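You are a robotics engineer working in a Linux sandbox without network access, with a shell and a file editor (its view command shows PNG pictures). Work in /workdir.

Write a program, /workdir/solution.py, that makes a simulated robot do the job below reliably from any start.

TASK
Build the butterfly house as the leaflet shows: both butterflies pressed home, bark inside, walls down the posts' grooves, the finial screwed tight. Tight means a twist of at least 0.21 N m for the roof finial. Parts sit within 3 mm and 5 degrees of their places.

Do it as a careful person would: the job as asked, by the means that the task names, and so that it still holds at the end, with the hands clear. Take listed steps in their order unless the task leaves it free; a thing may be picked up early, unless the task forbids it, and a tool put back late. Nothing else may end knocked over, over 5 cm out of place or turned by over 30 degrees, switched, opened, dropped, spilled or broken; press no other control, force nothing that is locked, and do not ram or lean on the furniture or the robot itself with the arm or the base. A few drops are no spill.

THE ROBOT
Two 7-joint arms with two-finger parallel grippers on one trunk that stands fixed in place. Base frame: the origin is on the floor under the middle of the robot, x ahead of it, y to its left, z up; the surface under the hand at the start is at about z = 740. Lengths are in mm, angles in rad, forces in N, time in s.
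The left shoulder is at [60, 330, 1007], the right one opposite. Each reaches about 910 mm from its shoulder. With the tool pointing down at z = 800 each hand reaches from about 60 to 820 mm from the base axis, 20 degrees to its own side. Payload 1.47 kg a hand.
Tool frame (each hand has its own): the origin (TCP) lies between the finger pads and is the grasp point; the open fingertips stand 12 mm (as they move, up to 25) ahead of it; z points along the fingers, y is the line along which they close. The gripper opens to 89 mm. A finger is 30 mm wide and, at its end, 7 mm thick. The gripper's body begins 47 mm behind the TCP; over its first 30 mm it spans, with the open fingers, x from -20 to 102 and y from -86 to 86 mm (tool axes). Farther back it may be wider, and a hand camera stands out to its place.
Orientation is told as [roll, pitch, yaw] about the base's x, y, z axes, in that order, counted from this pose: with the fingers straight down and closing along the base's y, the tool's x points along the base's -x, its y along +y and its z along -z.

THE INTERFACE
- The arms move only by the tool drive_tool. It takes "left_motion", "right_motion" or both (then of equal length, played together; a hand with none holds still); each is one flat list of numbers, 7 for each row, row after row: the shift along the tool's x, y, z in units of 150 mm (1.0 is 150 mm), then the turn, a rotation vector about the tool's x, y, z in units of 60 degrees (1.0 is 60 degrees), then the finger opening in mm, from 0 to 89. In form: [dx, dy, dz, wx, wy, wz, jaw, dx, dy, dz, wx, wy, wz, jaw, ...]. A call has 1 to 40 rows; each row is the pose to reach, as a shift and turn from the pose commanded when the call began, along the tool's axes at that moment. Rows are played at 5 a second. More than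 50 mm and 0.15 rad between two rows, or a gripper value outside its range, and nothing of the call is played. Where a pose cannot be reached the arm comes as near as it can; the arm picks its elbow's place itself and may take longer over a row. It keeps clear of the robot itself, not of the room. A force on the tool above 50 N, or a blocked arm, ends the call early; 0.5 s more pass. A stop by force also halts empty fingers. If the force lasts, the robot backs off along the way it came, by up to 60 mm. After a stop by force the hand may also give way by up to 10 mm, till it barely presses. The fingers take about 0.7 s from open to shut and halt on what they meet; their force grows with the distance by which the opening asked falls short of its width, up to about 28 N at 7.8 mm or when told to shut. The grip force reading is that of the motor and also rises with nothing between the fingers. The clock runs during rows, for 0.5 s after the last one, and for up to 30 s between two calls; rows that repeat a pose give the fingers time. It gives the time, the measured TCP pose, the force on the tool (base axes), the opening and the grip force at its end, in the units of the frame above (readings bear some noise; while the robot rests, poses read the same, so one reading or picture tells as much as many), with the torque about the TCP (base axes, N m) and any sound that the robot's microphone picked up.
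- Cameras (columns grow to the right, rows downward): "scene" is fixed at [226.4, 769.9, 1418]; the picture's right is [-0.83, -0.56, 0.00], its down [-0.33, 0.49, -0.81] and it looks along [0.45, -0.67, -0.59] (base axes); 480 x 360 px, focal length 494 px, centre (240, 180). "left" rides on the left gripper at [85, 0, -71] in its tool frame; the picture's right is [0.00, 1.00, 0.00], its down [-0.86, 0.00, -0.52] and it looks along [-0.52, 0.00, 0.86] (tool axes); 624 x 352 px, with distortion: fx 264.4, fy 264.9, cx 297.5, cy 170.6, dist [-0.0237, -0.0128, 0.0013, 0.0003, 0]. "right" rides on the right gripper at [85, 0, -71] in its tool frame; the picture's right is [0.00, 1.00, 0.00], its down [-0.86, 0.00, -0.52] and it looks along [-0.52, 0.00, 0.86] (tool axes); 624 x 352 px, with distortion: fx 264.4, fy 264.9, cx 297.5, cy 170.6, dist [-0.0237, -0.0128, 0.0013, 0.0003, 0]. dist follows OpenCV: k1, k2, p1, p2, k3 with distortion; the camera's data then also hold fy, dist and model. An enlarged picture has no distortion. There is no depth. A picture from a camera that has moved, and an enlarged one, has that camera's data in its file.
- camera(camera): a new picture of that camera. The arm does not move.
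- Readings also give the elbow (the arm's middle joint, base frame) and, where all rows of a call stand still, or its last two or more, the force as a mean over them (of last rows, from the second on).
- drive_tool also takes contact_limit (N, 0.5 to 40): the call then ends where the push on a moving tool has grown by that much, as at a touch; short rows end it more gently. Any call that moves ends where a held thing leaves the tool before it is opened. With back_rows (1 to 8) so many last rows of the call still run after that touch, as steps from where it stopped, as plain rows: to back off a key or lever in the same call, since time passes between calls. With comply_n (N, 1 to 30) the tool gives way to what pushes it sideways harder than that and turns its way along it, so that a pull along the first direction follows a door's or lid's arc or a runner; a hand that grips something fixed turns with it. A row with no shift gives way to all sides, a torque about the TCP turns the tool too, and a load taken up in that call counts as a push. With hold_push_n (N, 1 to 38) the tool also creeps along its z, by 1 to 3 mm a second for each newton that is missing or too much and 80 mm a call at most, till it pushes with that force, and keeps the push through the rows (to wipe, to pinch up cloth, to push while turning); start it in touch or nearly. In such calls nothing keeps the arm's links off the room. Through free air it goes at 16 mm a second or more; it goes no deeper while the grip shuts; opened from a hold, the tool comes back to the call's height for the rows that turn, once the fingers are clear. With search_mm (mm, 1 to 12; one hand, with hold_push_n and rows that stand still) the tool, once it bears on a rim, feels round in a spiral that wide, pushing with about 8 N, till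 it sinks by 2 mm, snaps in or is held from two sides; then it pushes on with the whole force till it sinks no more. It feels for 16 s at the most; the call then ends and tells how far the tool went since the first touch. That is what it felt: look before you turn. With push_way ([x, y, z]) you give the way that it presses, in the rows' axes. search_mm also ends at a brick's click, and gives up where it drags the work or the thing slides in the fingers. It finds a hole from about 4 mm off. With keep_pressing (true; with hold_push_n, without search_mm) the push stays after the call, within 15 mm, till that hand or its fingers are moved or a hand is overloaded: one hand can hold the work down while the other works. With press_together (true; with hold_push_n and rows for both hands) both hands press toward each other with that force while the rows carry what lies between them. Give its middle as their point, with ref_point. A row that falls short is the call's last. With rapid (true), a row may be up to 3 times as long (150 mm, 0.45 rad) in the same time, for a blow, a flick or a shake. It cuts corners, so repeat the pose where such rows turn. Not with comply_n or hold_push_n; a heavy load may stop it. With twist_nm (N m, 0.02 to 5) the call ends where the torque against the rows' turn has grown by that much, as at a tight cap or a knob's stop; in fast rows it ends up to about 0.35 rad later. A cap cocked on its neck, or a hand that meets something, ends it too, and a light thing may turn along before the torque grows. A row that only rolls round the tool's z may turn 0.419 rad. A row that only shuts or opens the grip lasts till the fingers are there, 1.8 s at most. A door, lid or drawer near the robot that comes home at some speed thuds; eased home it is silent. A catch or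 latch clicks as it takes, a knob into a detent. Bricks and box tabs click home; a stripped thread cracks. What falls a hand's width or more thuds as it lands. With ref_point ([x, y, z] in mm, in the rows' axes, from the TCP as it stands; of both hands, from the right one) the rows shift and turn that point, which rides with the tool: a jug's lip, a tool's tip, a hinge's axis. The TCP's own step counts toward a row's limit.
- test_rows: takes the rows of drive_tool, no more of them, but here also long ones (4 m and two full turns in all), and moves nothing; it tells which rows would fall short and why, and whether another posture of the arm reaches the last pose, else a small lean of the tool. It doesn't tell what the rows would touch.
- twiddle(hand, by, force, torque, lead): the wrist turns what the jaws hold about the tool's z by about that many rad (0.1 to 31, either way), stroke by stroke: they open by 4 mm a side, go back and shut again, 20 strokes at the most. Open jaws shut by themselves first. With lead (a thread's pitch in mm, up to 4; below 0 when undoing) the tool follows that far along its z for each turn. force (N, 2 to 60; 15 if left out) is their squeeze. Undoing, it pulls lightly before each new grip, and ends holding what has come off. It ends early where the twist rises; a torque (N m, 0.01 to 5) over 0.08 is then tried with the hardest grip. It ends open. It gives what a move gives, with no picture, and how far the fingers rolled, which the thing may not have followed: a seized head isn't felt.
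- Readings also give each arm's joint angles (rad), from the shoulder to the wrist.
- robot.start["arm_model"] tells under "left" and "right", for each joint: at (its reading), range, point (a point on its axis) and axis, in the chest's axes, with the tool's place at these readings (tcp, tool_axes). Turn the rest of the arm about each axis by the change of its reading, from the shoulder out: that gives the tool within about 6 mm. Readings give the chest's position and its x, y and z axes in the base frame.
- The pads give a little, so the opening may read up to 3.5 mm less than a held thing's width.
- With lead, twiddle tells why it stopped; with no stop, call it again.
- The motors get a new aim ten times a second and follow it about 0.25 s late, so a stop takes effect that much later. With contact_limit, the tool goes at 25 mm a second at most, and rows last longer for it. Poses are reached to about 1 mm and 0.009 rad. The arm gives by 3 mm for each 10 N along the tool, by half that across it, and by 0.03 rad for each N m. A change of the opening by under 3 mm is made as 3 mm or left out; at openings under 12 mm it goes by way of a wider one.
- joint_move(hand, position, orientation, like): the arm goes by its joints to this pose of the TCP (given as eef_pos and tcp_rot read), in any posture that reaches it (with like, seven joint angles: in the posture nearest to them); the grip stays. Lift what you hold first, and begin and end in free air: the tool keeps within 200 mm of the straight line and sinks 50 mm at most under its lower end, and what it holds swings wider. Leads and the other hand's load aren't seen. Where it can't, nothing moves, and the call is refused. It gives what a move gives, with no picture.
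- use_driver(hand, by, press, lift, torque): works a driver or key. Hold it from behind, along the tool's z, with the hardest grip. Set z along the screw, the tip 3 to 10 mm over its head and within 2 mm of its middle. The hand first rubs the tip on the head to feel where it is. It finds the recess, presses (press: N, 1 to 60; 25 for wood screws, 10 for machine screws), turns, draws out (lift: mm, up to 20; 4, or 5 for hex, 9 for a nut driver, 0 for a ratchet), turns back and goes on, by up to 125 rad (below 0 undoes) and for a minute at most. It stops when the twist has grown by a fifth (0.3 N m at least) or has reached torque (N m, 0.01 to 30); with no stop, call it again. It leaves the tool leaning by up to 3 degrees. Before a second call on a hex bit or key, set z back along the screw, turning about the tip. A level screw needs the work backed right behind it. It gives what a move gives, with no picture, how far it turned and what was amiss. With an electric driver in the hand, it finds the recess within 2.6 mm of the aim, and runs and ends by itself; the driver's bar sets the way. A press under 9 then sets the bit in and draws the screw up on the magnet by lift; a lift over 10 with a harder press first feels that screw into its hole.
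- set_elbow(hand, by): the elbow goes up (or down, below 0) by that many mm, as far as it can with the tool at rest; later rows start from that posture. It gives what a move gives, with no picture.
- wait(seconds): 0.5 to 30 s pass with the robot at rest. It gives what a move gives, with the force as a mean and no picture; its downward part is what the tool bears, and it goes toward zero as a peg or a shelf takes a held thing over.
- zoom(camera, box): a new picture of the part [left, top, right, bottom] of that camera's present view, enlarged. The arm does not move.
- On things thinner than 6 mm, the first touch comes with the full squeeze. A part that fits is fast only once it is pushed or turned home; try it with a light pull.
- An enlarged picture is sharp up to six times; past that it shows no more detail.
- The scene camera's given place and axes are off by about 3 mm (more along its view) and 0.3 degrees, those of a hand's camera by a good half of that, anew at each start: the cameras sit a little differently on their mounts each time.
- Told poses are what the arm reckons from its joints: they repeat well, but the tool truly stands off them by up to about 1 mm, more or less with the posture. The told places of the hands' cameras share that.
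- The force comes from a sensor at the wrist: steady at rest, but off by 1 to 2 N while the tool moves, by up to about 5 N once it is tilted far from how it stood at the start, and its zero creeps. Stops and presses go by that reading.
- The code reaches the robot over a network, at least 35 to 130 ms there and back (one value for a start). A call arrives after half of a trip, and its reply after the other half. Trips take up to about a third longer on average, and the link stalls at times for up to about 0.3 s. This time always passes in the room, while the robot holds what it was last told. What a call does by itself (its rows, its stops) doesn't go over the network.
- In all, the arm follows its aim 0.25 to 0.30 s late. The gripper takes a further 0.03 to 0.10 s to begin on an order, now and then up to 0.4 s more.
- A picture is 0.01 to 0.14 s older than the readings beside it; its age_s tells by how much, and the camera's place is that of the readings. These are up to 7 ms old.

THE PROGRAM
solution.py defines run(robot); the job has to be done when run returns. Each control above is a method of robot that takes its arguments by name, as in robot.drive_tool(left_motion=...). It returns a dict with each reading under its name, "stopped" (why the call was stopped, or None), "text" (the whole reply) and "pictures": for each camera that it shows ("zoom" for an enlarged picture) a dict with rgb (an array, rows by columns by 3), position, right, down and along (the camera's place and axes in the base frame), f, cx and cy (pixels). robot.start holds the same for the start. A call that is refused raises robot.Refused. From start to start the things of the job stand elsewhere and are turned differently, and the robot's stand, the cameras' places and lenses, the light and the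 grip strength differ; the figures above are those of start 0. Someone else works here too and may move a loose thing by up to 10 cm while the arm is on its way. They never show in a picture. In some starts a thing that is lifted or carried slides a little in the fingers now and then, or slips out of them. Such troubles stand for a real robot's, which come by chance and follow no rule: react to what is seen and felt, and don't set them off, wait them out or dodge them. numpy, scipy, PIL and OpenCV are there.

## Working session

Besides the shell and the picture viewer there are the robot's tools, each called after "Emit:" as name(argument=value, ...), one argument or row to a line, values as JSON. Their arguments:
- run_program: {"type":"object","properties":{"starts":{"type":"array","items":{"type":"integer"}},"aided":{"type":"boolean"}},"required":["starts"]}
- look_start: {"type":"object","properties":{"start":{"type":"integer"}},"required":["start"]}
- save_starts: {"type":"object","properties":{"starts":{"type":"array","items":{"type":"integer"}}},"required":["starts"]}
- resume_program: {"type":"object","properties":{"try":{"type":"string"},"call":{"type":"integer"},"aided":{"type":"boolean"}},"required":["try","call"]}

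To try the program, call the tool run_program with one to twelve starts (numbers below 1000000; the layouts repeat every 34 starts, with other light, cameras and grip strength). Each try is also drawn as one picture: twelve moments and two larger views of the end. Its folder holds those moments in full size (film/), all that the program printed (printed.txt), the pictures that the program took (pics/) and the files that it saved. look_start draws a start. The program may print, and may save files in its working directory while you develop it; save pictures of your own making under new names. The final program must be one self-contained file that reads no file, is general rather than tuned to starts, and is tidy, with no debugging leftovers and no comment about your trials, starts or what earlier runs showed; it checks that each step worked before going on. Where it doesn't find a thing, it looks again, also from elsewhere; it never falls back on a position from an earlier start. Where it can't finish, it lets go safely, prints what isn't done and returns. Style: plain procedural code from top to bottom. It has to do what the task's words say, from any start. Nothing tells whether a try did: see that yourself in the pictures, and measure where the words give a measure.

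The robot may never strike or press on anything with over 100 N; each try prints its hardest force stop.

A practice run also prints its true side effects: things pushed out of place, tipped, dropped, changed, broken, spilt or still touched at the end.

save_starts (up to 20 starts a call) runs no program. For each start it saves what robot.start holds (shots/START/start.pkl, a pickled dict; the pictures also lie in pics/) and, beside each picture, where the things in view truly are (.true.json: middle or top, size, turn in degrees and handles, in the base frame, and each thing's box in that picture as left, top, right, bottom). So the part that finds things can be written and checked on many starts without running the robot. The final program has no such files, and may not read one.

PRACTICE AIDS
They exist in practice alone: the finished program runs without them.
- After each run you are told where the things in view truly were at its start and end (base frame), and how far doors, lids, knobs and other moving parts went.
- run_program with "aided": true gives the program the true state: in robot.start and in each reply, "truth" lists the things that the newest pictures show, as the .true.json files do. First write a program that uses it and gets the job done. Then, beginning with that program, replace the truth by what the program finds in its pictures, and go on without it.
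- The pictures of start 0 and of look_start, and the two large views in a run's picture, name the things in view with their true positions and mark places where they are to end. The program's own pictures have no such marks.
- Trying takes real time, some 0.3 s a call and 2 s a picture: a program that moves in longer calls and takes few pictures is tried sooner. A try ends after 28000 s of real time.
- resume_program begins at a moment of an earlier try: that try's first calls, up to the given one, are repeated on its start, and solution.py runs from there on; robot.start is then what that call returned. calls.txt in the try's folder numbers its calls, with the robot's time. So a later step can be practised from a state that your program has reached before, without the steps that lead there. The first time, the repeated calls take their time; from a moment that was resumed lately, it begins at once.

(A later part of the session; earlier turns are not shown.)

```bash
cd /workdir; cat src/g_hands.py
```

```text
# ---------------------------------------------------------------- taking and leaving a part

# Where a hand looks from at the rod, as the part that it holds will hide it; along the tool's axes.
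PEEKS = {"roof": ((0, 140, 5), (0, -140, 5)), "finial": ((0, 0, -15),)}
ROD_END = list(itertools.product((-25, 25), (-25, 25), (205, 250)))
GIVE = 0.3


def refit_held(thing, views):
    """Fits the pose of a part in the fingers, in which it may have slid, swung or spun. Tells whether it is there."""
    U, known = tool(thing["held"]), blockers(thing)
    axes, pads = np.kron(np.eye(2), U[:3, :3]), at(U, (0, 0, 12))
    down = U[2, 1] * U[:3, 1] - Z
    best = None
    tries = [(1, 0, 0, 0)] + [(4, slide, 0, 0) for slide in (0, 9, 18)]
    tries += [(4, 0, side * swung, 0) for swung in (15, 32, 48, 64, 80) for side in (1, -1)]
    tries += [(4, 0, 0, side * spun) for spun in range(7, 90, 7) for side in (1, -1) if thing["kind"] == "floor"]
    for wider, slide, swung, spun in tries:
        if best is None or best["match"] < (0.65 if swung or spun else 0.8 if slide else 0.9):
            errors = axes @ np.diag([1.5 * wider, 1, 1.5 * wider, 0.7 * DEG, 2 * wider * DEG, 1.5 * DEG])
            T = shifted(turned(U @ thing["grip"] @ yawed(spun), swung * DEG * U[:3, 1], pads), slide * down)
            fit = fit_edges(SHAPES[thing["kind"]], T, errors, views, known, pads, 2)
            best = fit if best is None or fit["match"] > best["match"] + 0.02 and fit["length"] > best["length"] / 2 else best
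    if best["match"] > 0.45:
        thing["grip"] = inv(U) @ best["pose"]
    return best["match"] > 0.45


def trim(hand, goal, point):
    """Steers the tool until a point that it carries is where it would be with the tool at this pose."""
    for _ in range(3):
        steer(hand, goal, speed=25, contact_limit=6)
        rest()
        if norm((at(tool(hand), point) - at(goal, point))[:2]) < 0.5:
            break


def holds(hand, width):
    return abs(float(reading(hand, "finger_gap")) - width) < 3.5


def check_grip(thing):
    thing["pose"] = tool(thing["held"]) @ thing["grip"]
    if not holds(thing["held"], thing["grasp"]["width"]):
        lose(thing)
        raise Trouble(f"the {thing['kind']} slipped out of the fingers")


def look_at_held(thing):
    """Notes anew how a part hangs in the fingers, from each hand that sees it."""
    check_grip(thing)
    hands = [hand for hand in HANDS if hand == thing["held"] or sees(hand, tool(thing["held"])[:3, 3])]
    return refit_held(thing, [zoom(hand, at(thing["pose"], SHAPES[thing["kind"]]["corners"]), 1.5) for hand in hands])


def check_base(base, views):
    """Notes anew the pose of what a part goes into; where these views do not show it, the other hand looks."""
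    if not refit(base, views):
        check_ahead(views[0]["hand"], [base])


def look_closely(thing, hand):
    """Notes a part's pose anew, and that of what it sits in, from a hand that is near it."""
    kind, base = thing["kind"], thing["base"]
    views = close_views(hand, kind, thing["pose"])
    if base:
        refit(base, views[:1] + [zoom(hand, at(base["pose"], SHAPES[base["kind"]]["corners"][:8]), 1.1)])
    elif not at_rest(thing)[1] and sees(OTHER[hand], thing["pose"][:3, 3]):
        views = close_views(OTHER[hand], kind, thing["pose"])[:1] + views
    if not refit(thing, views):
        lose(thing)
        raise Trouble(f"the {kind} is not where it was")
    return views


def close_on(thing, way, T):
    """Moves the open fingers in round a part at this pose, and shuts them."""
    hand, grasp = way["hand"], way["grasp"]
    there, back, _ = tool_path(grasp, T, 0)
    steer(hand, back, speed=60)
    rest()
    if steer(hand, there, contact_limit=5) or apart(tool(hand), there)[0] < 2.5:
        set_gap(hand, 0)
    if NOW["gap"][hand] or not holds(hand, grasp["width"]):
        set_gap(hand, grasp["open"])
        glide(hand, back)
        thing["failed"] += ((hand, grasp["number"]),)
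        raise Trouble(f"the fingers did not get hold of the {thing['kind']}")
    thing.update(held=hand, grip=inv(tool(hand)) @ T, grasp=grasp, base=None)


def grip(thing, way, watched):
    """Looks at a part from close by and grips it. Tells whether it was still where the plan had it."""
    hand, grasp, kind = way["hand"], way["grasp"], thing["kind"]
    park(OTHER[hand], (watched + thing["pose"][:3, 3]) / 2)
    set_gap(hand, grasp["open"])
    travel(hand, way["postures"][1])
    views = look_closely(thing, hand)
    rivals = twins(kind, thing["pose"]) if kind not in BIG else []
    if len(rivals) > 1:
        fits = [fit_edges(SHAPES[kind], T, doubt(1, 1, 1), views, blockers(thing), searches=1) for T in rivals]
        if best_fit(fits)["match"] > fits[0]["match"] + 0.02:
            seat_in(thing, thing["base"], best_fit(fits)["pose"])
            return False
    T = alike(kind, present_pose(thing), way["pose"])
    path = tool_path(grasp, T, way["place"]["sunk"] + RISE)
    distance, angle = apart(path[1], tool(hand))
    if distance > 15 or angle > 12 or room_for(grasp, path, obstacles(thing, *members(thing))) < -1.2:
        return False
    close_on(thing, way, T)
    return True


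def take(thing, way, watched):
    """Grips a part and lifts it clear. Tells whether it was where the plan had it, and hangs as planned."""
    hand, leans, may_swing = way["hand"], not at_rest(thing)[1], thing["kind"] in LONG and not thing["base"]
    if not grip(thing, way, watched):
        return False
    glide(hand, shifted(NOW["aim"][hand], (way["place"]["sunk"] + RISE) * Z), speed=60, **dict(contact_limit=8) if leans else {})
    check_grip(thing)
    planned = thing["grip"]
    if may_swing:
        higher = nudged(hand, reading(hand, "joint angles"), 80 * Z)
        if higher is not None:
            travel(hand, higher)
        look_at_held(thing)
    return apart(planned, thing["grip"])[1] < 8


def hand_over(thing, offer, way):
    """Passes a held part to the other hand."""
    giver, taker, kind = offer["hand"], way["hand"], thing["kind"]
    travel(giver, offer["postures"][0])
    check_grip(thing)
    set_gap(taker, way["grasp"]["open"])
    travel(taker, way["postures"][1])
    there = look_at_held(thing)
    T = alike(kind, tool(giver) @ thing["grip"], way["pose"])
    distance, angle = apart(T, way["pose"])
    if not there or distance > 30 or angle > 15:
        raise Trouble(f"the {kind} does not sit in the fingers as it should")
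    close_on(thing, way, T)
    set_gap(giver, offer["grasp"]["open"])
    glide(giver, NOW["aim"][giver] @ pose((0, 0, -BACK_OFF)), speed=60)
    check_grip(thing)


def watch(hand, points):
    """Takes a free hand to where its camera sees these points best, across the other camera's line of sight."""
    middle, known = points.mean(0), blockers(load(OTHER[hand])) + arm_blockers(OTHER[hand])
    across = unit(at(tool(OTHER[hand]), CAMERA[:3, 3]) - middle)

    def merit(T):
        eye = at(T, CAMERA[:3, 3])
        return (1 - hidden(points, eye, known).mean()) * min(1, 1.3 * norm(np.cross(unit(eye - middle), across)))

    stands = [facing((x, SIDE[hand] * y, 1120), middle) for x, y in ((420, 490), (640, 380), (330, 260), (680, 170), (500, 100))]
    now = merit(tool(hand)) * (unit(middle - tool(hand)[:3, 3]) @ (tool(hand) @ CAMERA)[:3, 2] > 0.92)
    for T in sorted(stands, key=merit, reverse=True):
        if now > 0.7 or merit(T) < now + 0.15:
            break
        if clearance(placed(T, riders(hand)), obstacles() + arm_things(OTHER[hand]), 60.0) > 50:
            with contextlib.suppress(Trouble):
                go_to(hand, T)
                break


def side_view(hand, base, points):
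    """A view of a seat from the other hand, its camera's place set right by what the seat is in."""
    view = zoom(hand, points, 1.3)
    fit = fit_edges(model_of(base), base["pose"], doubt(2.5, 0.25, 0.25), [view], blockers(base, *members(base)), points.mean(0), 2)
    if fit["match"] < 0.5 or fit["length"] < 200:
        return []
    from_base = view["from base"] @ fit["pose"] @ inv(base["pose"])
    return [dict(view, eye=inv(from_base)[:3, 3], **{"from base": from_base})]


def line_up(thing, way):
    """Brings a held part right over its seat, by sight. Returns the seat's pose."""
    hand, kind, base, sunk = way["hand"], thing["kind"], way["place"]["base"], way["place"]["sunk"]
    for _ in range(4):
        rest()
        check_grip(thing)
        now = tool(hand) @ thing["grip"]
        foot = foot_of(kind, now)
        joint = np.r_[foot, foot - (20 * Z if not base else (now - base["pose"] @ way["seat"])[2, 3] * Z - (sunk - 5) * Z)]
        views = [zoom(hand, np.r_[joint, at(now, SHAPES[kind]["corners"])], 1.15)]
        if base:
            if SHAPES[kind]["size"] > 100:
                views.append(zoom(hand, joint, 1.4))
            if kind not in PEEKS:
                check_base(base, views + [zoom(hand, at(base["pose"], SHAPES[base["kind"]]["corners"][:8]), 1.1)])
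            watch(OTHER[hand], np.r_[foot, foot + 15 * Z, foot - 9 * Z])
            views += [dict(view, stand=views[0]["stand"]) for view in side_view(OTHER[hand], base, joint)]
        if not refit_held(thing, views):
            raise Trouble(f"the {kind} does not sit in the fingers as it should")
        now = tool(hand) @ thing["grip"]
        T = alike(kind, origin(base) @ way["seat"], now)
        hover = shifted(T, (sunk + 10) * Z)
        distance, angle = apart(hover, now)
        path = tool_path(held_grasp(thing), shifted(T, way["drop"] * Z), sunk + RISE - way["drop"])
        if distance > RISE + 30 or angle > 25 or room_for(held_grasp(thing), path, obstacles()) < (-2.5 if base else -5):
            raise Trouble(f"the {kind} has to be brought to its place anew")
        if distance < 4 and angle < 2:
            return T
        steer(hand, hover @ inv(thing["grip"]), speed=25, contact_limit=6)
        if not base:
            return T
    raise Trouble(f"the {kind} could not be lined up")


def press(hand, force, rows=5):
    """Pushes straight down with a force."""
    play(hand, [NOW["aim"][hand]] * rows, hold_push_n=force, push_way=(-tool(hand)[2, :3]).tolist())


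def push_felt(hand):
    rest()
    return reading(hand, "ft_force")[2]


def likeliest_offset(touches):
    """Where a seat most likely is, from where a part has met its rim: near the seat it sits lower, on its chamfer."""
    grid = np.mgrid[-4:4.1:0.25, -4:4.1:0.25].reshape(2, -1).T
    misfit = (norm(grid) / 1.5) ** 2
    if len(touches):
        off = norm(grid[:, None] - touches[:, :2])
        misfit += (touches[:, 2] + (2.4 - off).clip(0)).var(1) * len(touches) / 0.09 + 8 * np.exp(-(off / 0.8) ** 2).sum(1)
    return grid[misfit.argmin()]


def lower(thing, way, T):
    """Lowers a held part into its seat; where it meets the rim, it tries again a little to the side."""
    hand, sunk, drop = way["hand"], way["place"]["sunk"], way["drop"]
    unloaded = push_felt(hand)

    def move(height, aside, **options):
        return steer(hand, shifted(T, (*aside, height)) @ inv(thing["grip"]), **options)

    def offset():
        return (tool(hand) @ thing["grip"] - T)[:3, 3]

    if not sunk:
        move(-6, (0, 0), speed=10, contact_limit=3)
    else:
        touches, rim = [], sunk
        inside = sunk - (2.5 if thing["kind"] == "finial" else 5)
        for _ in range(8):
            aside = likeliest_offset(np.array(touches))
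            trim(hand, shifted(T, (*aside, rim + 3)) @ inv(thing["grip"]), thing["grip"][:3, 3])
            move(sunk - 7, aside, speed=6, contact_limit=3)
            check_grip(thing)
            if offset()[2] > inside:
                press(hand, 6)
            if offset()[2] < inside:
                break
            touches.append(offset() - (0, 0, GIVE * (reading(hand, "ft_force")[2] - unloaded) / 3))
            rim = max(sunk, offset()[2])
            move(rim + 3, offset()[:2], speed=25)
        else:
            return False
        if thing["kind"] == "finial":
            return True
        if offset()[2] > drop + 12:
            move(drop + 6, offset()[:2], contact_limit=5)
        move(drop or -1.5, offset()[:2], speed=8, contact_limit=4)
        for _ in range(3):
            if offset()[2] > drop + 3:
                press(hand, 8)
    check_grip(thing)
    push = push_felt(hand) - unloaded
    if push > 4:
        glide(hand, shifted(NOW["aim"][hand], GIVE * (push - 2) * Z))
    return offset()[2] < drop + (40 if drop else 6)


def let_go(thing, base, T):
    """Opens the fingers, draws them back and looks where the part has come to rest."""
    hand, kind = thing["held"], thing["kind"]
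    height = (tool(hand) @ thing["grip"] - T)[2, 3]
    set_gap(hand, thing["grasp"]["open"])
    seat_in(thing, base, T)
    glide(hand, NOW["aim"][hand] @ pose((0, 0, -BACK_OFF)), speed=80)
    if kind in WALLS and base and base["kind"] == "floor":
        views = close_views(hand, kind, T)
        refit(base, views)
        fits = [fit_edges(SHAPES[kind], shifted(thing["pose"], k * height * Z), doubt(0.7, 0.3, 0.5, 5), views, blockers(thing),
                          searches=2) for k in (0, 0.5, 1)]
        fit = max(fits, key=lambda fit: fit["match"] + 0.05 * (fit is fits[0]))
        if fit["match"] < 0.4:
            lose(thing)
            raise Trouble(f"the {kind} is not in its grooves")
        seat_in(thing, base, fit["pose"])
    elif not is_fixed(thing):
        look_closely(thing, hand)


def carry(thing, way):
    """Carries a held part to a place and lowers it. Returns its pose there."""
    hand, kind, base, height = way["hand"], thing["kind"], way["place"]["base"], way["place"]["sunk"] + RISE
    hover = shifted(origin(base) @ way["seat"], height * Z) @ inv(thing["grip"])
    peeks = PEEKS.get(kind) if base else None
    arms = np.concatenate([follow(hand, way["postures"][2:], hover @ pose(peek)) for peek in peeks or [(0, 0, 0)]])
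    if not np.isfinite(arms).any():
        raise Trouble(f"the {kind} cannot be brought there as it is held")
    travel(hand, arms[np.nan_to_num(strain(arms) + arms[:, 0] * 0, nan=np.inf, posinf=99).argmin()])
    if peeks:
        check_base(base, [zoom(hand, at(base["pose"], corners), 1.2) for corners in (model_of(base)["corners"], ROD_END)])
        steer(hand, shifted(base["pose"] @ way["seat"], height * Z) @ inv(thing["grip"]), speed=80)
    T = line_up(thing, way)
    NOW["heard"] = ""
    if not lower(thing, way, T):
        steer(hand, shifted(T, height * Z) @ inv(thing["grip"]), speed=60)
        raise Trouble(f"the {kind} would not go in")
    return T


def put_down(thing):
    """Lowers a held part on to a free spot of the table, however it hangs, and lets go."""
    hand = thing["held"]
    look_at_held(thing)
    start, others = tool(hand), obstacles() + arm_things(OTHER[hand])
    others += [dict(t, pose=t["was"]) for t in lost() if t["was"] is not None]
    height = start[2, 3] - lowest(hand) + TABLE + RISE
    poses = np.array([pose((x, y, height), start[:3, :3]) for x in range(470, 760, 25) for y in range(-450, 451, 25)])
    balls = placed(poses, riders(hand)[::3])
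    merit = clearance(balls, others, 70.0, -np.inf) - norm(poses[:, :3, 3] - start[:3, 3]) / 10 - 99 * (balls[..., 0].min(1) < 380)
    for T in poses[np.argsort(-merit)[:40:4]]:
        with contextlib.suppress(Trouble):
            go_to(hand, T)
            break
    steer(hand, shifted(tool(hand), (TABLE - 25 - lowest(hand)) * Z), speed=15, contact_limit=4)
    set_gap(hand, thing["grasp"]["open"])
    thing["pose"] = tool(hand) @ thing["grip"]
    lose(thing)
    glide(hand, NOW["aim"][hand] @ pose((0, 0, -BACK_OFF)), speed=60)


def stroke(hand, T, by, height):
    """Sets a fingertip down on a part, draws it along under a light push and lifts it off."""
    steer(hand, shifted(T, height * Z), speed=60)
    rest()
    if steer(hand, shifted(T, 8 * Z), contact_limit=4):
        steer(hand, shifted(T, -6 * Z), speed=8, contact_limit=2)
        play(hand, [shifted(NOW["aim"][hand], by * k) for k in np.linspace(-0.2, 1, 20).clip(0)],
             hold_push_n=4, push_way=(-tool(hand)[2, :3]).tolist())
    steer(hand, shifted(tool(hand), (T[2, 3] + height - tool(hand)[2, 3]) * Z), speed=60)


def drag(thing, way):
    """Drags a part over the table with the shut fingertips."""
    hand = way["hand"]
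    park(OTHER[hand], way["pose"][:3, 3])
    set_gap(hand, 0)
    travel(hand, way["postures"][1])
    before = thing["pose"]
    look_closely(thing, hand)
    if apart(before, thing["pose"])[0] < 8:
        stroke(hand, way["pose"], way["by"], BACK_OFF)
        thing.update(pose=shifted(before, way["by"]), drags=thing["drags"] + 1)
        lose(thing)


def leans(thing, seat):
    """Looks down into the house at a strip of bark, which a jolt can leave leaning in its slot. Tells whether it does."""
    floor = thing["base"]
    hand = min(HANDS, key=lambda hand: apart(tool(hand), floor["pose"])[0])
    T = leaning(at(floor["pose"], 360 * Z), -30 * SIDE[hand], 28, 180) @ pose((-35, 0, -20))
    park(OTHER[hand], floor["pose"][:3, 3])
    if apart(tool(hand), T)[0] > 10:
        go_to(hand, T)
    views = [zoom(hand, at(floor["pose"], list(itertools.product((-half, half), (-half, half), (20, 170))))) for half in (65, 30)]
    check_base(floor, views)
    fits = [fit_edges(SHAPES["bark"], floor["pose"] @ seat @ turned(np.eye(4), lean * DEG * X, 6 * Z), doubt(0.6, 0.7, 0.7),
                      views, blockers(thing)) for lean in (0, 6, -6)]
    best = max(fits, key=lambda fit: fit["match"] + 0.06 * (fit is fits[0]))
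    seat_in(thing, floor, best["pose"])
    return best is not fits[0] and best["match"] > 0.45


def set_upright(thing, way):
    """Draws the top of a leaning strip of bark back over its slot."""
    hand, floor = way["hand"], thing["base"]
    touch = inv(floor["pose"]) @ way["pose"]
    park(OTHER[hand], floor["pose"][:3, 3])
    set_gap(hand, 89)
    travel(hand, way["postures"][1])
    check_base(floor, [zoom(hand, at(floor["pose"], corners), 1.2) for corners in (model_of(floor)["corners"], ROD_END)])
    stroke(hand, floor["pose"] @ touch, way["by"], OVER_ROD)
    thing["drags"] += 1


def push_home(thing, home, force):
    """Pushes on a part's top with the shut fingertips, until it snaps in or the force is reached.

    Returns how far the part then stands above its home."""
    way = min(ways_to_press(thing, home), default=None,
              key=lambda way: way["cost"] + norm(way["postures"][2] - reading(way["hand"], "joint angles")))
    if way is None:
        NOW.pop("site")
        raise Trouble(f"no hand can press on the {thing['kind']}")
    hand, floor, above = way["hand"], thing["base"], max(0, (thing["pose"] - home)[2, 3])
    seat = inv(floor["pose"]) @ way["pose"] @ way["grasp"]["tool"]
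    park(OTHER[hand], home[:3, 3])
    set_gap(hand, 0)
    travel(hand, way["postures"][2])
    check_base(floor, [zoom(hand, at(floor["pose"], SHAPES["floor"]["corners"][:8]), 1.1)])
    there = floor["pose"] @ seat
    steer(hand, shifted(there, (above + 12) * Z), contact_limit=5)
    unloaded, NOW["heard"] = push_felt(hand), ""
    steer(hand, shifted(there, -4 * Z), speed=12, contact_limit=3)
    for _ in range(24):
        snapped = "snap" in NOW["heard"]
        if push_felt(hand) - unloaded > force - 5:
            break
        glide(hand, shifted(NOW["aim"][hand], -2 * Z))
        if snapped:
            break
    above = (tool(hand) - there)[2, 3]
    steer(hand, shifted(there, (max(0, above) + BACK_OFF) * Z), speed=80)
    return above
```

```bash
cd /workdir; cat src/h_build.py
```

```text
# ---------------------------------------------------------------- the job

PITCH = 1.0
THREAD = 6.0
TIGHT = 0.24
TORQUES = (0.3, 0.35, 0.4)
# How far aside, above and askew a part may be in its seat before it is sent home.
LEEWAY = {**dict.fromkeys(WALLS, (5, 125, 4)), "finial": (5, 14, 8), "roof": (4, 4.5, 4), "bark": (9, 4.5, 10)}


def open_seats(step, floor):
    return [seat for seat in step if not any(t["done"] and norm((t["seat"] - seat[1])[:3, 3]) < 8 for t in members(floor))]


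def is_over(thing, seat, floor):
    """Whether a part is in this seat of the floor, though it may still have to be sent home."""
    kind, middle = thing["kind"], SHAPES[thing["kind"]]["middle"]
    if thing["base"] is not floor or kind != seat[0]:
        return False
    home = alike(kind, seat[1], thing["seat"])
    x, y, z = at(thing["seat"], middle) - at(home, middle)
    aside, above, angle = LEEWAY.get(kind, (2.5, 4.5, 4))
    return np.hypot(x, y) < aside and z < above and apart(home, thing["seat"])[1] < angle


def note_done(thing, seat, floor):
    seat_in(thing, floor, floor["pose"] @ alike(seat[0], seat[1], inv(floor["pose"]) @ thing["pose"]))
    thing["done"] = True


def next_route(seats, floor):
    """The part to move next, its seat, its route and the effort. Easy routes come first, and the far posts."""
    held = [t for t in NOW["things"] if t["held"]]
    if all(seat[0] == "post" for seat in seats):
        seats = sorted(seats, key=lambda seat: -sum(norm((t["pose"] - floor["pose"] @ seat[1])[:3, 3])
                                                    for t in things_of("post") if not t["done"] and t["pose"] is not None))
    for effort in range(4):
        for seat in seats:
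            routes = [(thing, seat, route(thing, goal_for(seat, floor), effort), effort) for thing in held or things_of(seat[0])
                      if thing["kind"] == seat[0] and not thing["done"] and thing["pose"] is not None
                      and is_free(thing, floor["pose"] @ seat[1], floor)]
            routes = [r for r in routes if r[2]]
            if routes:
                return min(routes, key=lambda r: sum(map(cost, r[2])))
    return None


def in_the_way(floor, T):
    """The small parts that lie where the floor would."""
    return [t for t in obstacles(floor) if t["kind"] in SMALL and t["base"] is None
            and clearance(placed(t["pose"], part_balls(t["kind"])), [dict(floor, pose=T)], 20.0, -np.inf) < 14]


def move_aside(thing, reserved):
    """The best move that puts a part out of the way, if it can be so that it is ready for its last move."""
    last = [(hand, grasp) for hand in HANDS for grasp in grasps(thing["kind"]) if will_do(thing["kind"], grasp)]
    places = standing_places(thing, reserved)
    ready = [place for place in places if any(way_at(thing, place, *hold) for hold in last)]
    return min(moves_to(thing, ready) or moves_to(thing, places + lying_places(thing, reserved)), key=cost, default=None)


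def rehearse(floor, T):
    """Plans the job with the floor at this pose. Returns how many seats would stay open, and the moves that lay it there."""
    saved, moves, missed = [dict(t) for t in NOW["things"]], [], 0
    for thing in in_the_way(floor, T) + [floor] if T is not floor["pose"] else ():
        if thing is floor:
            ranked = sorted(moves_to(floor, [spot("floor", T, None, 0)]), key=cost)
            move = next((move for move in ranked[:4] if can_carry(floor, *move)), None)
        else:
            move = move_aside(thing, dict(floor, pose=T))
        if move is None:
            missed = np.inf
            break
        moves.append((thing, *move))
        seat_in(thing, move[1]["place"]["base"], move[1]["pose"])
    for step in STEPS if not missed else ():
        while found := next_route(open_seats(step, floor), floor):
            set_pose(found[0], T @ found[1][1])
            note_done(*found[:2], floor)
            missed += 0.2 * max(0, found[3] - 1)
            missed += found[0]["kind"] in BUTTERFLIES and not ways_to_press(found[0], found[0]["pose"])
        missed += len(open_seats(step, floor))
    for thing, state in zip(NOW["things"], saved):
        thing.update(state)
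    return missed, moves


def floor_spots(floor):
    """Spots for the floor, those first at which both hands can work well."""
    outline = np.array([(x, y, 12, 0) for x in range(-72, 73, 9) for y in range(-132, 67, 9)
                        if abs(x) == 72 or y in (-132, 66) or x % 36 == (y + 105) % 36 == 0], float)
    grid = np.array(list(itertools.product(range(490, 620, 10), range(-200, 221, 15), range(-180, 180, 10))))
    poses = np.array([yawed(yaw, (x, y, TABLE)) for x, y, yaw in grid])
    balls, others = placed(poses, outline), obstacles(floor, *members(floor))
    room = clearance(balls, [t for t in others if t["kind"] not in SMALL], 70.0, -np.inf)
    costs = np.abs(grid[:, 0] - 530) / 25 + np.abs(np.abs(grid[:, 2]) - 90) / 20 + 60 / room.clip(1) \
        + norm(poses[:, :3, 3] - floor["pose"][:3, 3]) / 150 + norm(poses[:, :3, 0] - floor["pose"][:3, 0]) / 3
    for thing in others:
        if thing["kind"] in SMALL:
            costs += 1.5 * (clearance(balls, [thing], 20.0, -np.inf) < 15)
    costs[(room < 10) | (balls[..., 0].min(1) < 410)] = np.inf
    while np.isfinite(costs.min()):
        best = poses[costs.argmin()]
        yield best
        costs[(norm(poses[:, :3, 3] - best[:3, 3]) < 35) & (poses[:, :3, 0] @ best[:3, 0] > 0.93)] = np.inf


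def site_floor(floor):
    """Lays the floor where the hands can reach all of the house."""
    least, plan = np.inf, []
    for T in [floor["pose"]] * at_rest(floor)[1] + list(itertools.islice(floor_spots(floor), 12)):
        if least > 0.1 and not things_of("roof")[0]["done"]:
            missed, moves = rehearse(floor, T)
            missed += 0.05 * bool(moves) + 0.5 * (T[0, 3] > 595 and not members(floor))
            if missed < least:
                least, plan = missed, moves
    for thing, pick, drop in plan:
        if not take(thing, pick, drop["pose"][:3, 3]):
            return
        let_go(thing, drop["place"]["base"], carry(thing, drop))
        if apart(thing["pose"], drop["pose"])[0] > 12:
            return
    if least < 1 or not plan:
        NOW["site"] = floor["pose"]


def hold_down(hand, floor):
    """Holds the house still for the other hand, by pressing on its roof from the side with the shut fingertips."""
    others = obstacles() + arm_things(OTHER[hand]) + [dict(kind="whirl", pose=tool(OTHER[hand]))]
    ways = []
    for face, skew, lean, roll in itertools.product(range(0, 360, 90), (-30, 0, 30), (75, 85), (0, 90, 270)):
        T = floor["pose"] @ yawed(face) @ leaning((-56, 0, 206), skew, lean, roll) @ pose((0, 0, -tip_reach(0)))
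        path = [T, T @ pose((0, 0, -BACK_OFF)), shifted(T, -14 * Z)]
        room = clearance(placed(np.array(path[:2]), gripper_balls(0)), others, 10.0).min()
        arm = reach(hand, path, others) if room > 2 else None
        if arm:
            ways.append((arm[1] + abs(skew) / 30 + 6 / room + norm(arm[0][1] - reading(hand, "joint angles")) / 3, path, arm[0]))
    if not ways:
        raise Trouble("the house cannot be held")
    _, (T, back, _), arm = min(ways, key=lambda way: way[0])
    set_gap(hand, 0)
    travel(hand, arm[1])
    steer(hand, T, contact_limit=5)
    steer(hand, shifted(T, -22 * Z), speed=10, contact_limit=3)
    play(hand, [NOW["aim"][hand]] * 10, hold_push_n=14, push_way=(-tool(hand)[2, :3]).tolist(), keep_pressing=True)
    return T, back


def turn_finial(thing, by, torque):
    """Turns the finial down the rod, stroke by stroke. Tells whether it met resistance."""
    hand = thing["held"]
    reply = order("twiddle", hand=hand, by=by, lead=PITCH, force=15, torque=torque)
    NOW["aim"][hand], NOW["gap"][hand] = tool(hand), thing["grasp"]["open"]
    thing["sunk"] += reply["fingers rolled"] / (2 * np.pi) * PITCH
    return bool(reply["stopped"])


def twist_taken(thing):
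    """The twist that the finial takes from the hardest grip."""
    hand, twists = thing["held"], [0]
    start = NOW["aim"][hand]
    rest()
    slack = reading(hand, "moment")[2]
    set_gap(hand, 0)
    for turn in (4, 8, 12) if holds(hand, thing["grasp"]["width"]) else ():
        play(hand, [start @ yawed(turn)])
        twists.append(reading(hand, "moment")[2] - slack)
    set_gap(hand, thing["grasp"]["open"])
    glide(hand, start)
    return max(twists)


def screw_on(thing, floor, home):
    """Screws the gripped finial tight and lets go. Its first turns centre the house, which is then held still."""
    helper, way_back = OTHER[thing["held"]], ()
    if thing["sunk"] < 1:
        turn_finial(thing, 12, TORQUES[0])
    with contextlib.suppress(Trouble):
        way_back = hold_down(helper, floor)
    for torque in TORQUES:
        while thing["sunk"] < THREAD + 3 and not turn_finial(thing, 14, torque):
            pass
        thing["done"] = thing["sunk"] > THREAD - 2.5 and twist_taken(thing) > TIGHT
        if thing["done"]:
            break
    for T in way_back:
        steer(helper, T, speed=60)
    let_go(thing, floor, home)
    if not thing["done"]:
        thing["sunk"] = min(thing["sunk"], THREAD)
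        raise Trouble("the finial is not tight")


def doubt_bark():
    """Has the bark looked at once more, before the roof hides it."""
    for thing in things_of("bark"):
        thing["done"] = False


def send_home(thing, seat, floor):
    """Presses a part that is in its seat all the way down."""
    kind, home = thing["kind"], floor["pose"] @ alike(seat[0], seat[1], thing["seat"])
    if kind == "finial":
        way = cheapest(way_at(thing, present_spot(thing), hand, grasp)
                       for hand in HANDS for grasp in grasps(kind) if will_do(kind, grasp))
        if way is None or not grip(thing, way, home[:3, 3]):
            raise Trouble("the finial could not be gripped on its rod")
        screw_on(thing, floor, floor["pose"] @ seat[1])
    elif kind in BUTTERFLIES:
        if push_home(thing, home, 44) > 1.5 and "snap" not in NOW["heard"]:
            raise Trouble(f"the {kind} did not snap in")
    elif kind in WALLS and (thing["pose"] - home)[2, 3] > 2.5:
        if push_home(thing, home, 15) > 2.5:
            raise Trouble(f"the {kind} sticks in its grooves")
    elif kind == "bark":
        thing["leans"] = leans(thing, seat[1])
        if thing["leans"] and thing["drags"] < 6 and (way := way_to_right(thing, floor["pose"] @ seat[1])):
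            return set_upright(thing, way)
    note_done(thing, seat, floor)
    if kind == "front wall":
        doubt_bark()


def make_move(seats, floor):
    """Takes one part one move nearer to its seat."""
    for thing, seat in itertools.product(members(floor), seats):
        if not thing["done"] and is_over(thing, seat, floor):
            return send_home(thing, seat, floor)
    found = next_route(seats, floor)
    if found is None:
        for thing in things_of(*(seat[0] for seat in seats)) * (not any(map(load, HANDS))):
            if thing["pose"] is not None and not thing["base"] and thing["drags"] < 4 and (way := way_to_drag(thing)):
                return drag(thing, way)
        NOW.pop("site")
        for thing in NOW["things"]:
            thing["failed"] = ()
        raise Trouble("no part can be brought to its seat")
    thing, _, ((pick, drop), *later), _ = found
    if thing["held"]:
        park(OTHER[thing["held"]], drop["pose"][:3, 3])
    elif not take(thing, pick, drop["pose"][:3, 3] + drop["place"]["sunk"] * Z):
        return
    if drop is ANYWHERE:
        return put_down(thing)
    if later and "arm" in later[0][0]["place"]:
        return hand_over(thing, drop, later[0][0])
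    T = carry(thing, drop)
    if not later and thing["kind"] == "finial":
        thing["sunk"] = 0
        return screw_on(thing, floor, T)
    thing["done"] = not later and thing["kind"] in BUTTERFLIES and "snap" in NOW["heard"]
    let_go(thing, drop["place"]["base"], T)


def work_on(seats, floor, troubles):
    """Makes the next move, after clearing up what the last troubles have left."""
    for thing in filter(None, map(load, HANDS)):
        check_grip(thing)
        if troubles and not lost():
            look_at_held(thing)
            thing["failed"] += ((thing["held"], thing["grasp"]["number"]),)
    if (troubles or lost()) and not look_for_lost() and any(t["kind"] in ("floor", *(s[0] for s in seats)) for t in lost()):
        raise Trouble("not found: " + ", ".join(t["kind"] for t in lost()))
    if troubles and seats[0][0] == "roof" and not (things_of("roof")[0]["held"] or things_of("roof")[0]["base"]):
        return doubt_bark()
    sited = "site" in NOW and apart(NOW["site"], floor["pose"])[0] < 15
    for thing in filter(None, map(load, HANDS)):
        if "site" not in NOW or troubles > 3:
            return put_down(thing)
    if sited or any(map(load, HANDS)):
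        make_move(seats, floor)
    else:
        site_floor(floor)


def build():
    """Works through the leaflet, for as long as it gets on."""
    floor, troubles, idle, most = things_of("floor")[0], 0, 0, 0
    while idle < 24 and (seats := next(filter(None, (open_seats(step, floor) for step in STEPS)), None)):
        try:
            work_on(seats, floor, troubles)
            troubles = 0
        except Trouble as trouble:
            print(f"{trouble}; trying again")
            troubles += 1
        done = sum(t["done"] for t in NOW["things"])
        idle, most = (idle + 1) * (done <= most), max(done, most)


def begin(robot):
    NOW.clear()
    NOW.update(robot=robot, read=dict(robot.start), things=[], heard="", wood={}, gauged=set(), **{"at rest": True})
    NOW.update(aim={hand: tool(hand) for hand in HANDS}, gap=dict.fromkeys(HANDS, 89), mount=dict.fromkeys(HANDS, np.zeros(3)))
    add_thing("leaflet", pose((LEAFLET, 0, TABLE)))
    add_thing("floor")
    for kind, stock in STOCK.items():
        rack = add_thing(kind)
        for part, (_, seat) in zip(stock, SEATS[kind]):
            add_thing(part, None, rack, seat)
    for kind in ("roof", *BUTTERFLIES, "cup", "finial"):
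        add_thing(kind)


def run(robot):
    begin(robot)
    build()
    for thing in filter(None, map(load, HANDS)):
        with contextlib.suppress(Trouble):
            put_down(thing)
    for hand in HANDS:
        with contextlib.suppress(Trouble):
            rise(hand)
            park(hand)
    missing = [seat[0] for step in STEPS for seat in open_seats(step, things_of("floor")[0])]
    missing += ["bark upright" for thing in things_of("bark") if thing.get("leans")]
    print("Not done: " + ", ".join(missing) if missing else "The butterfly house is built.")
```

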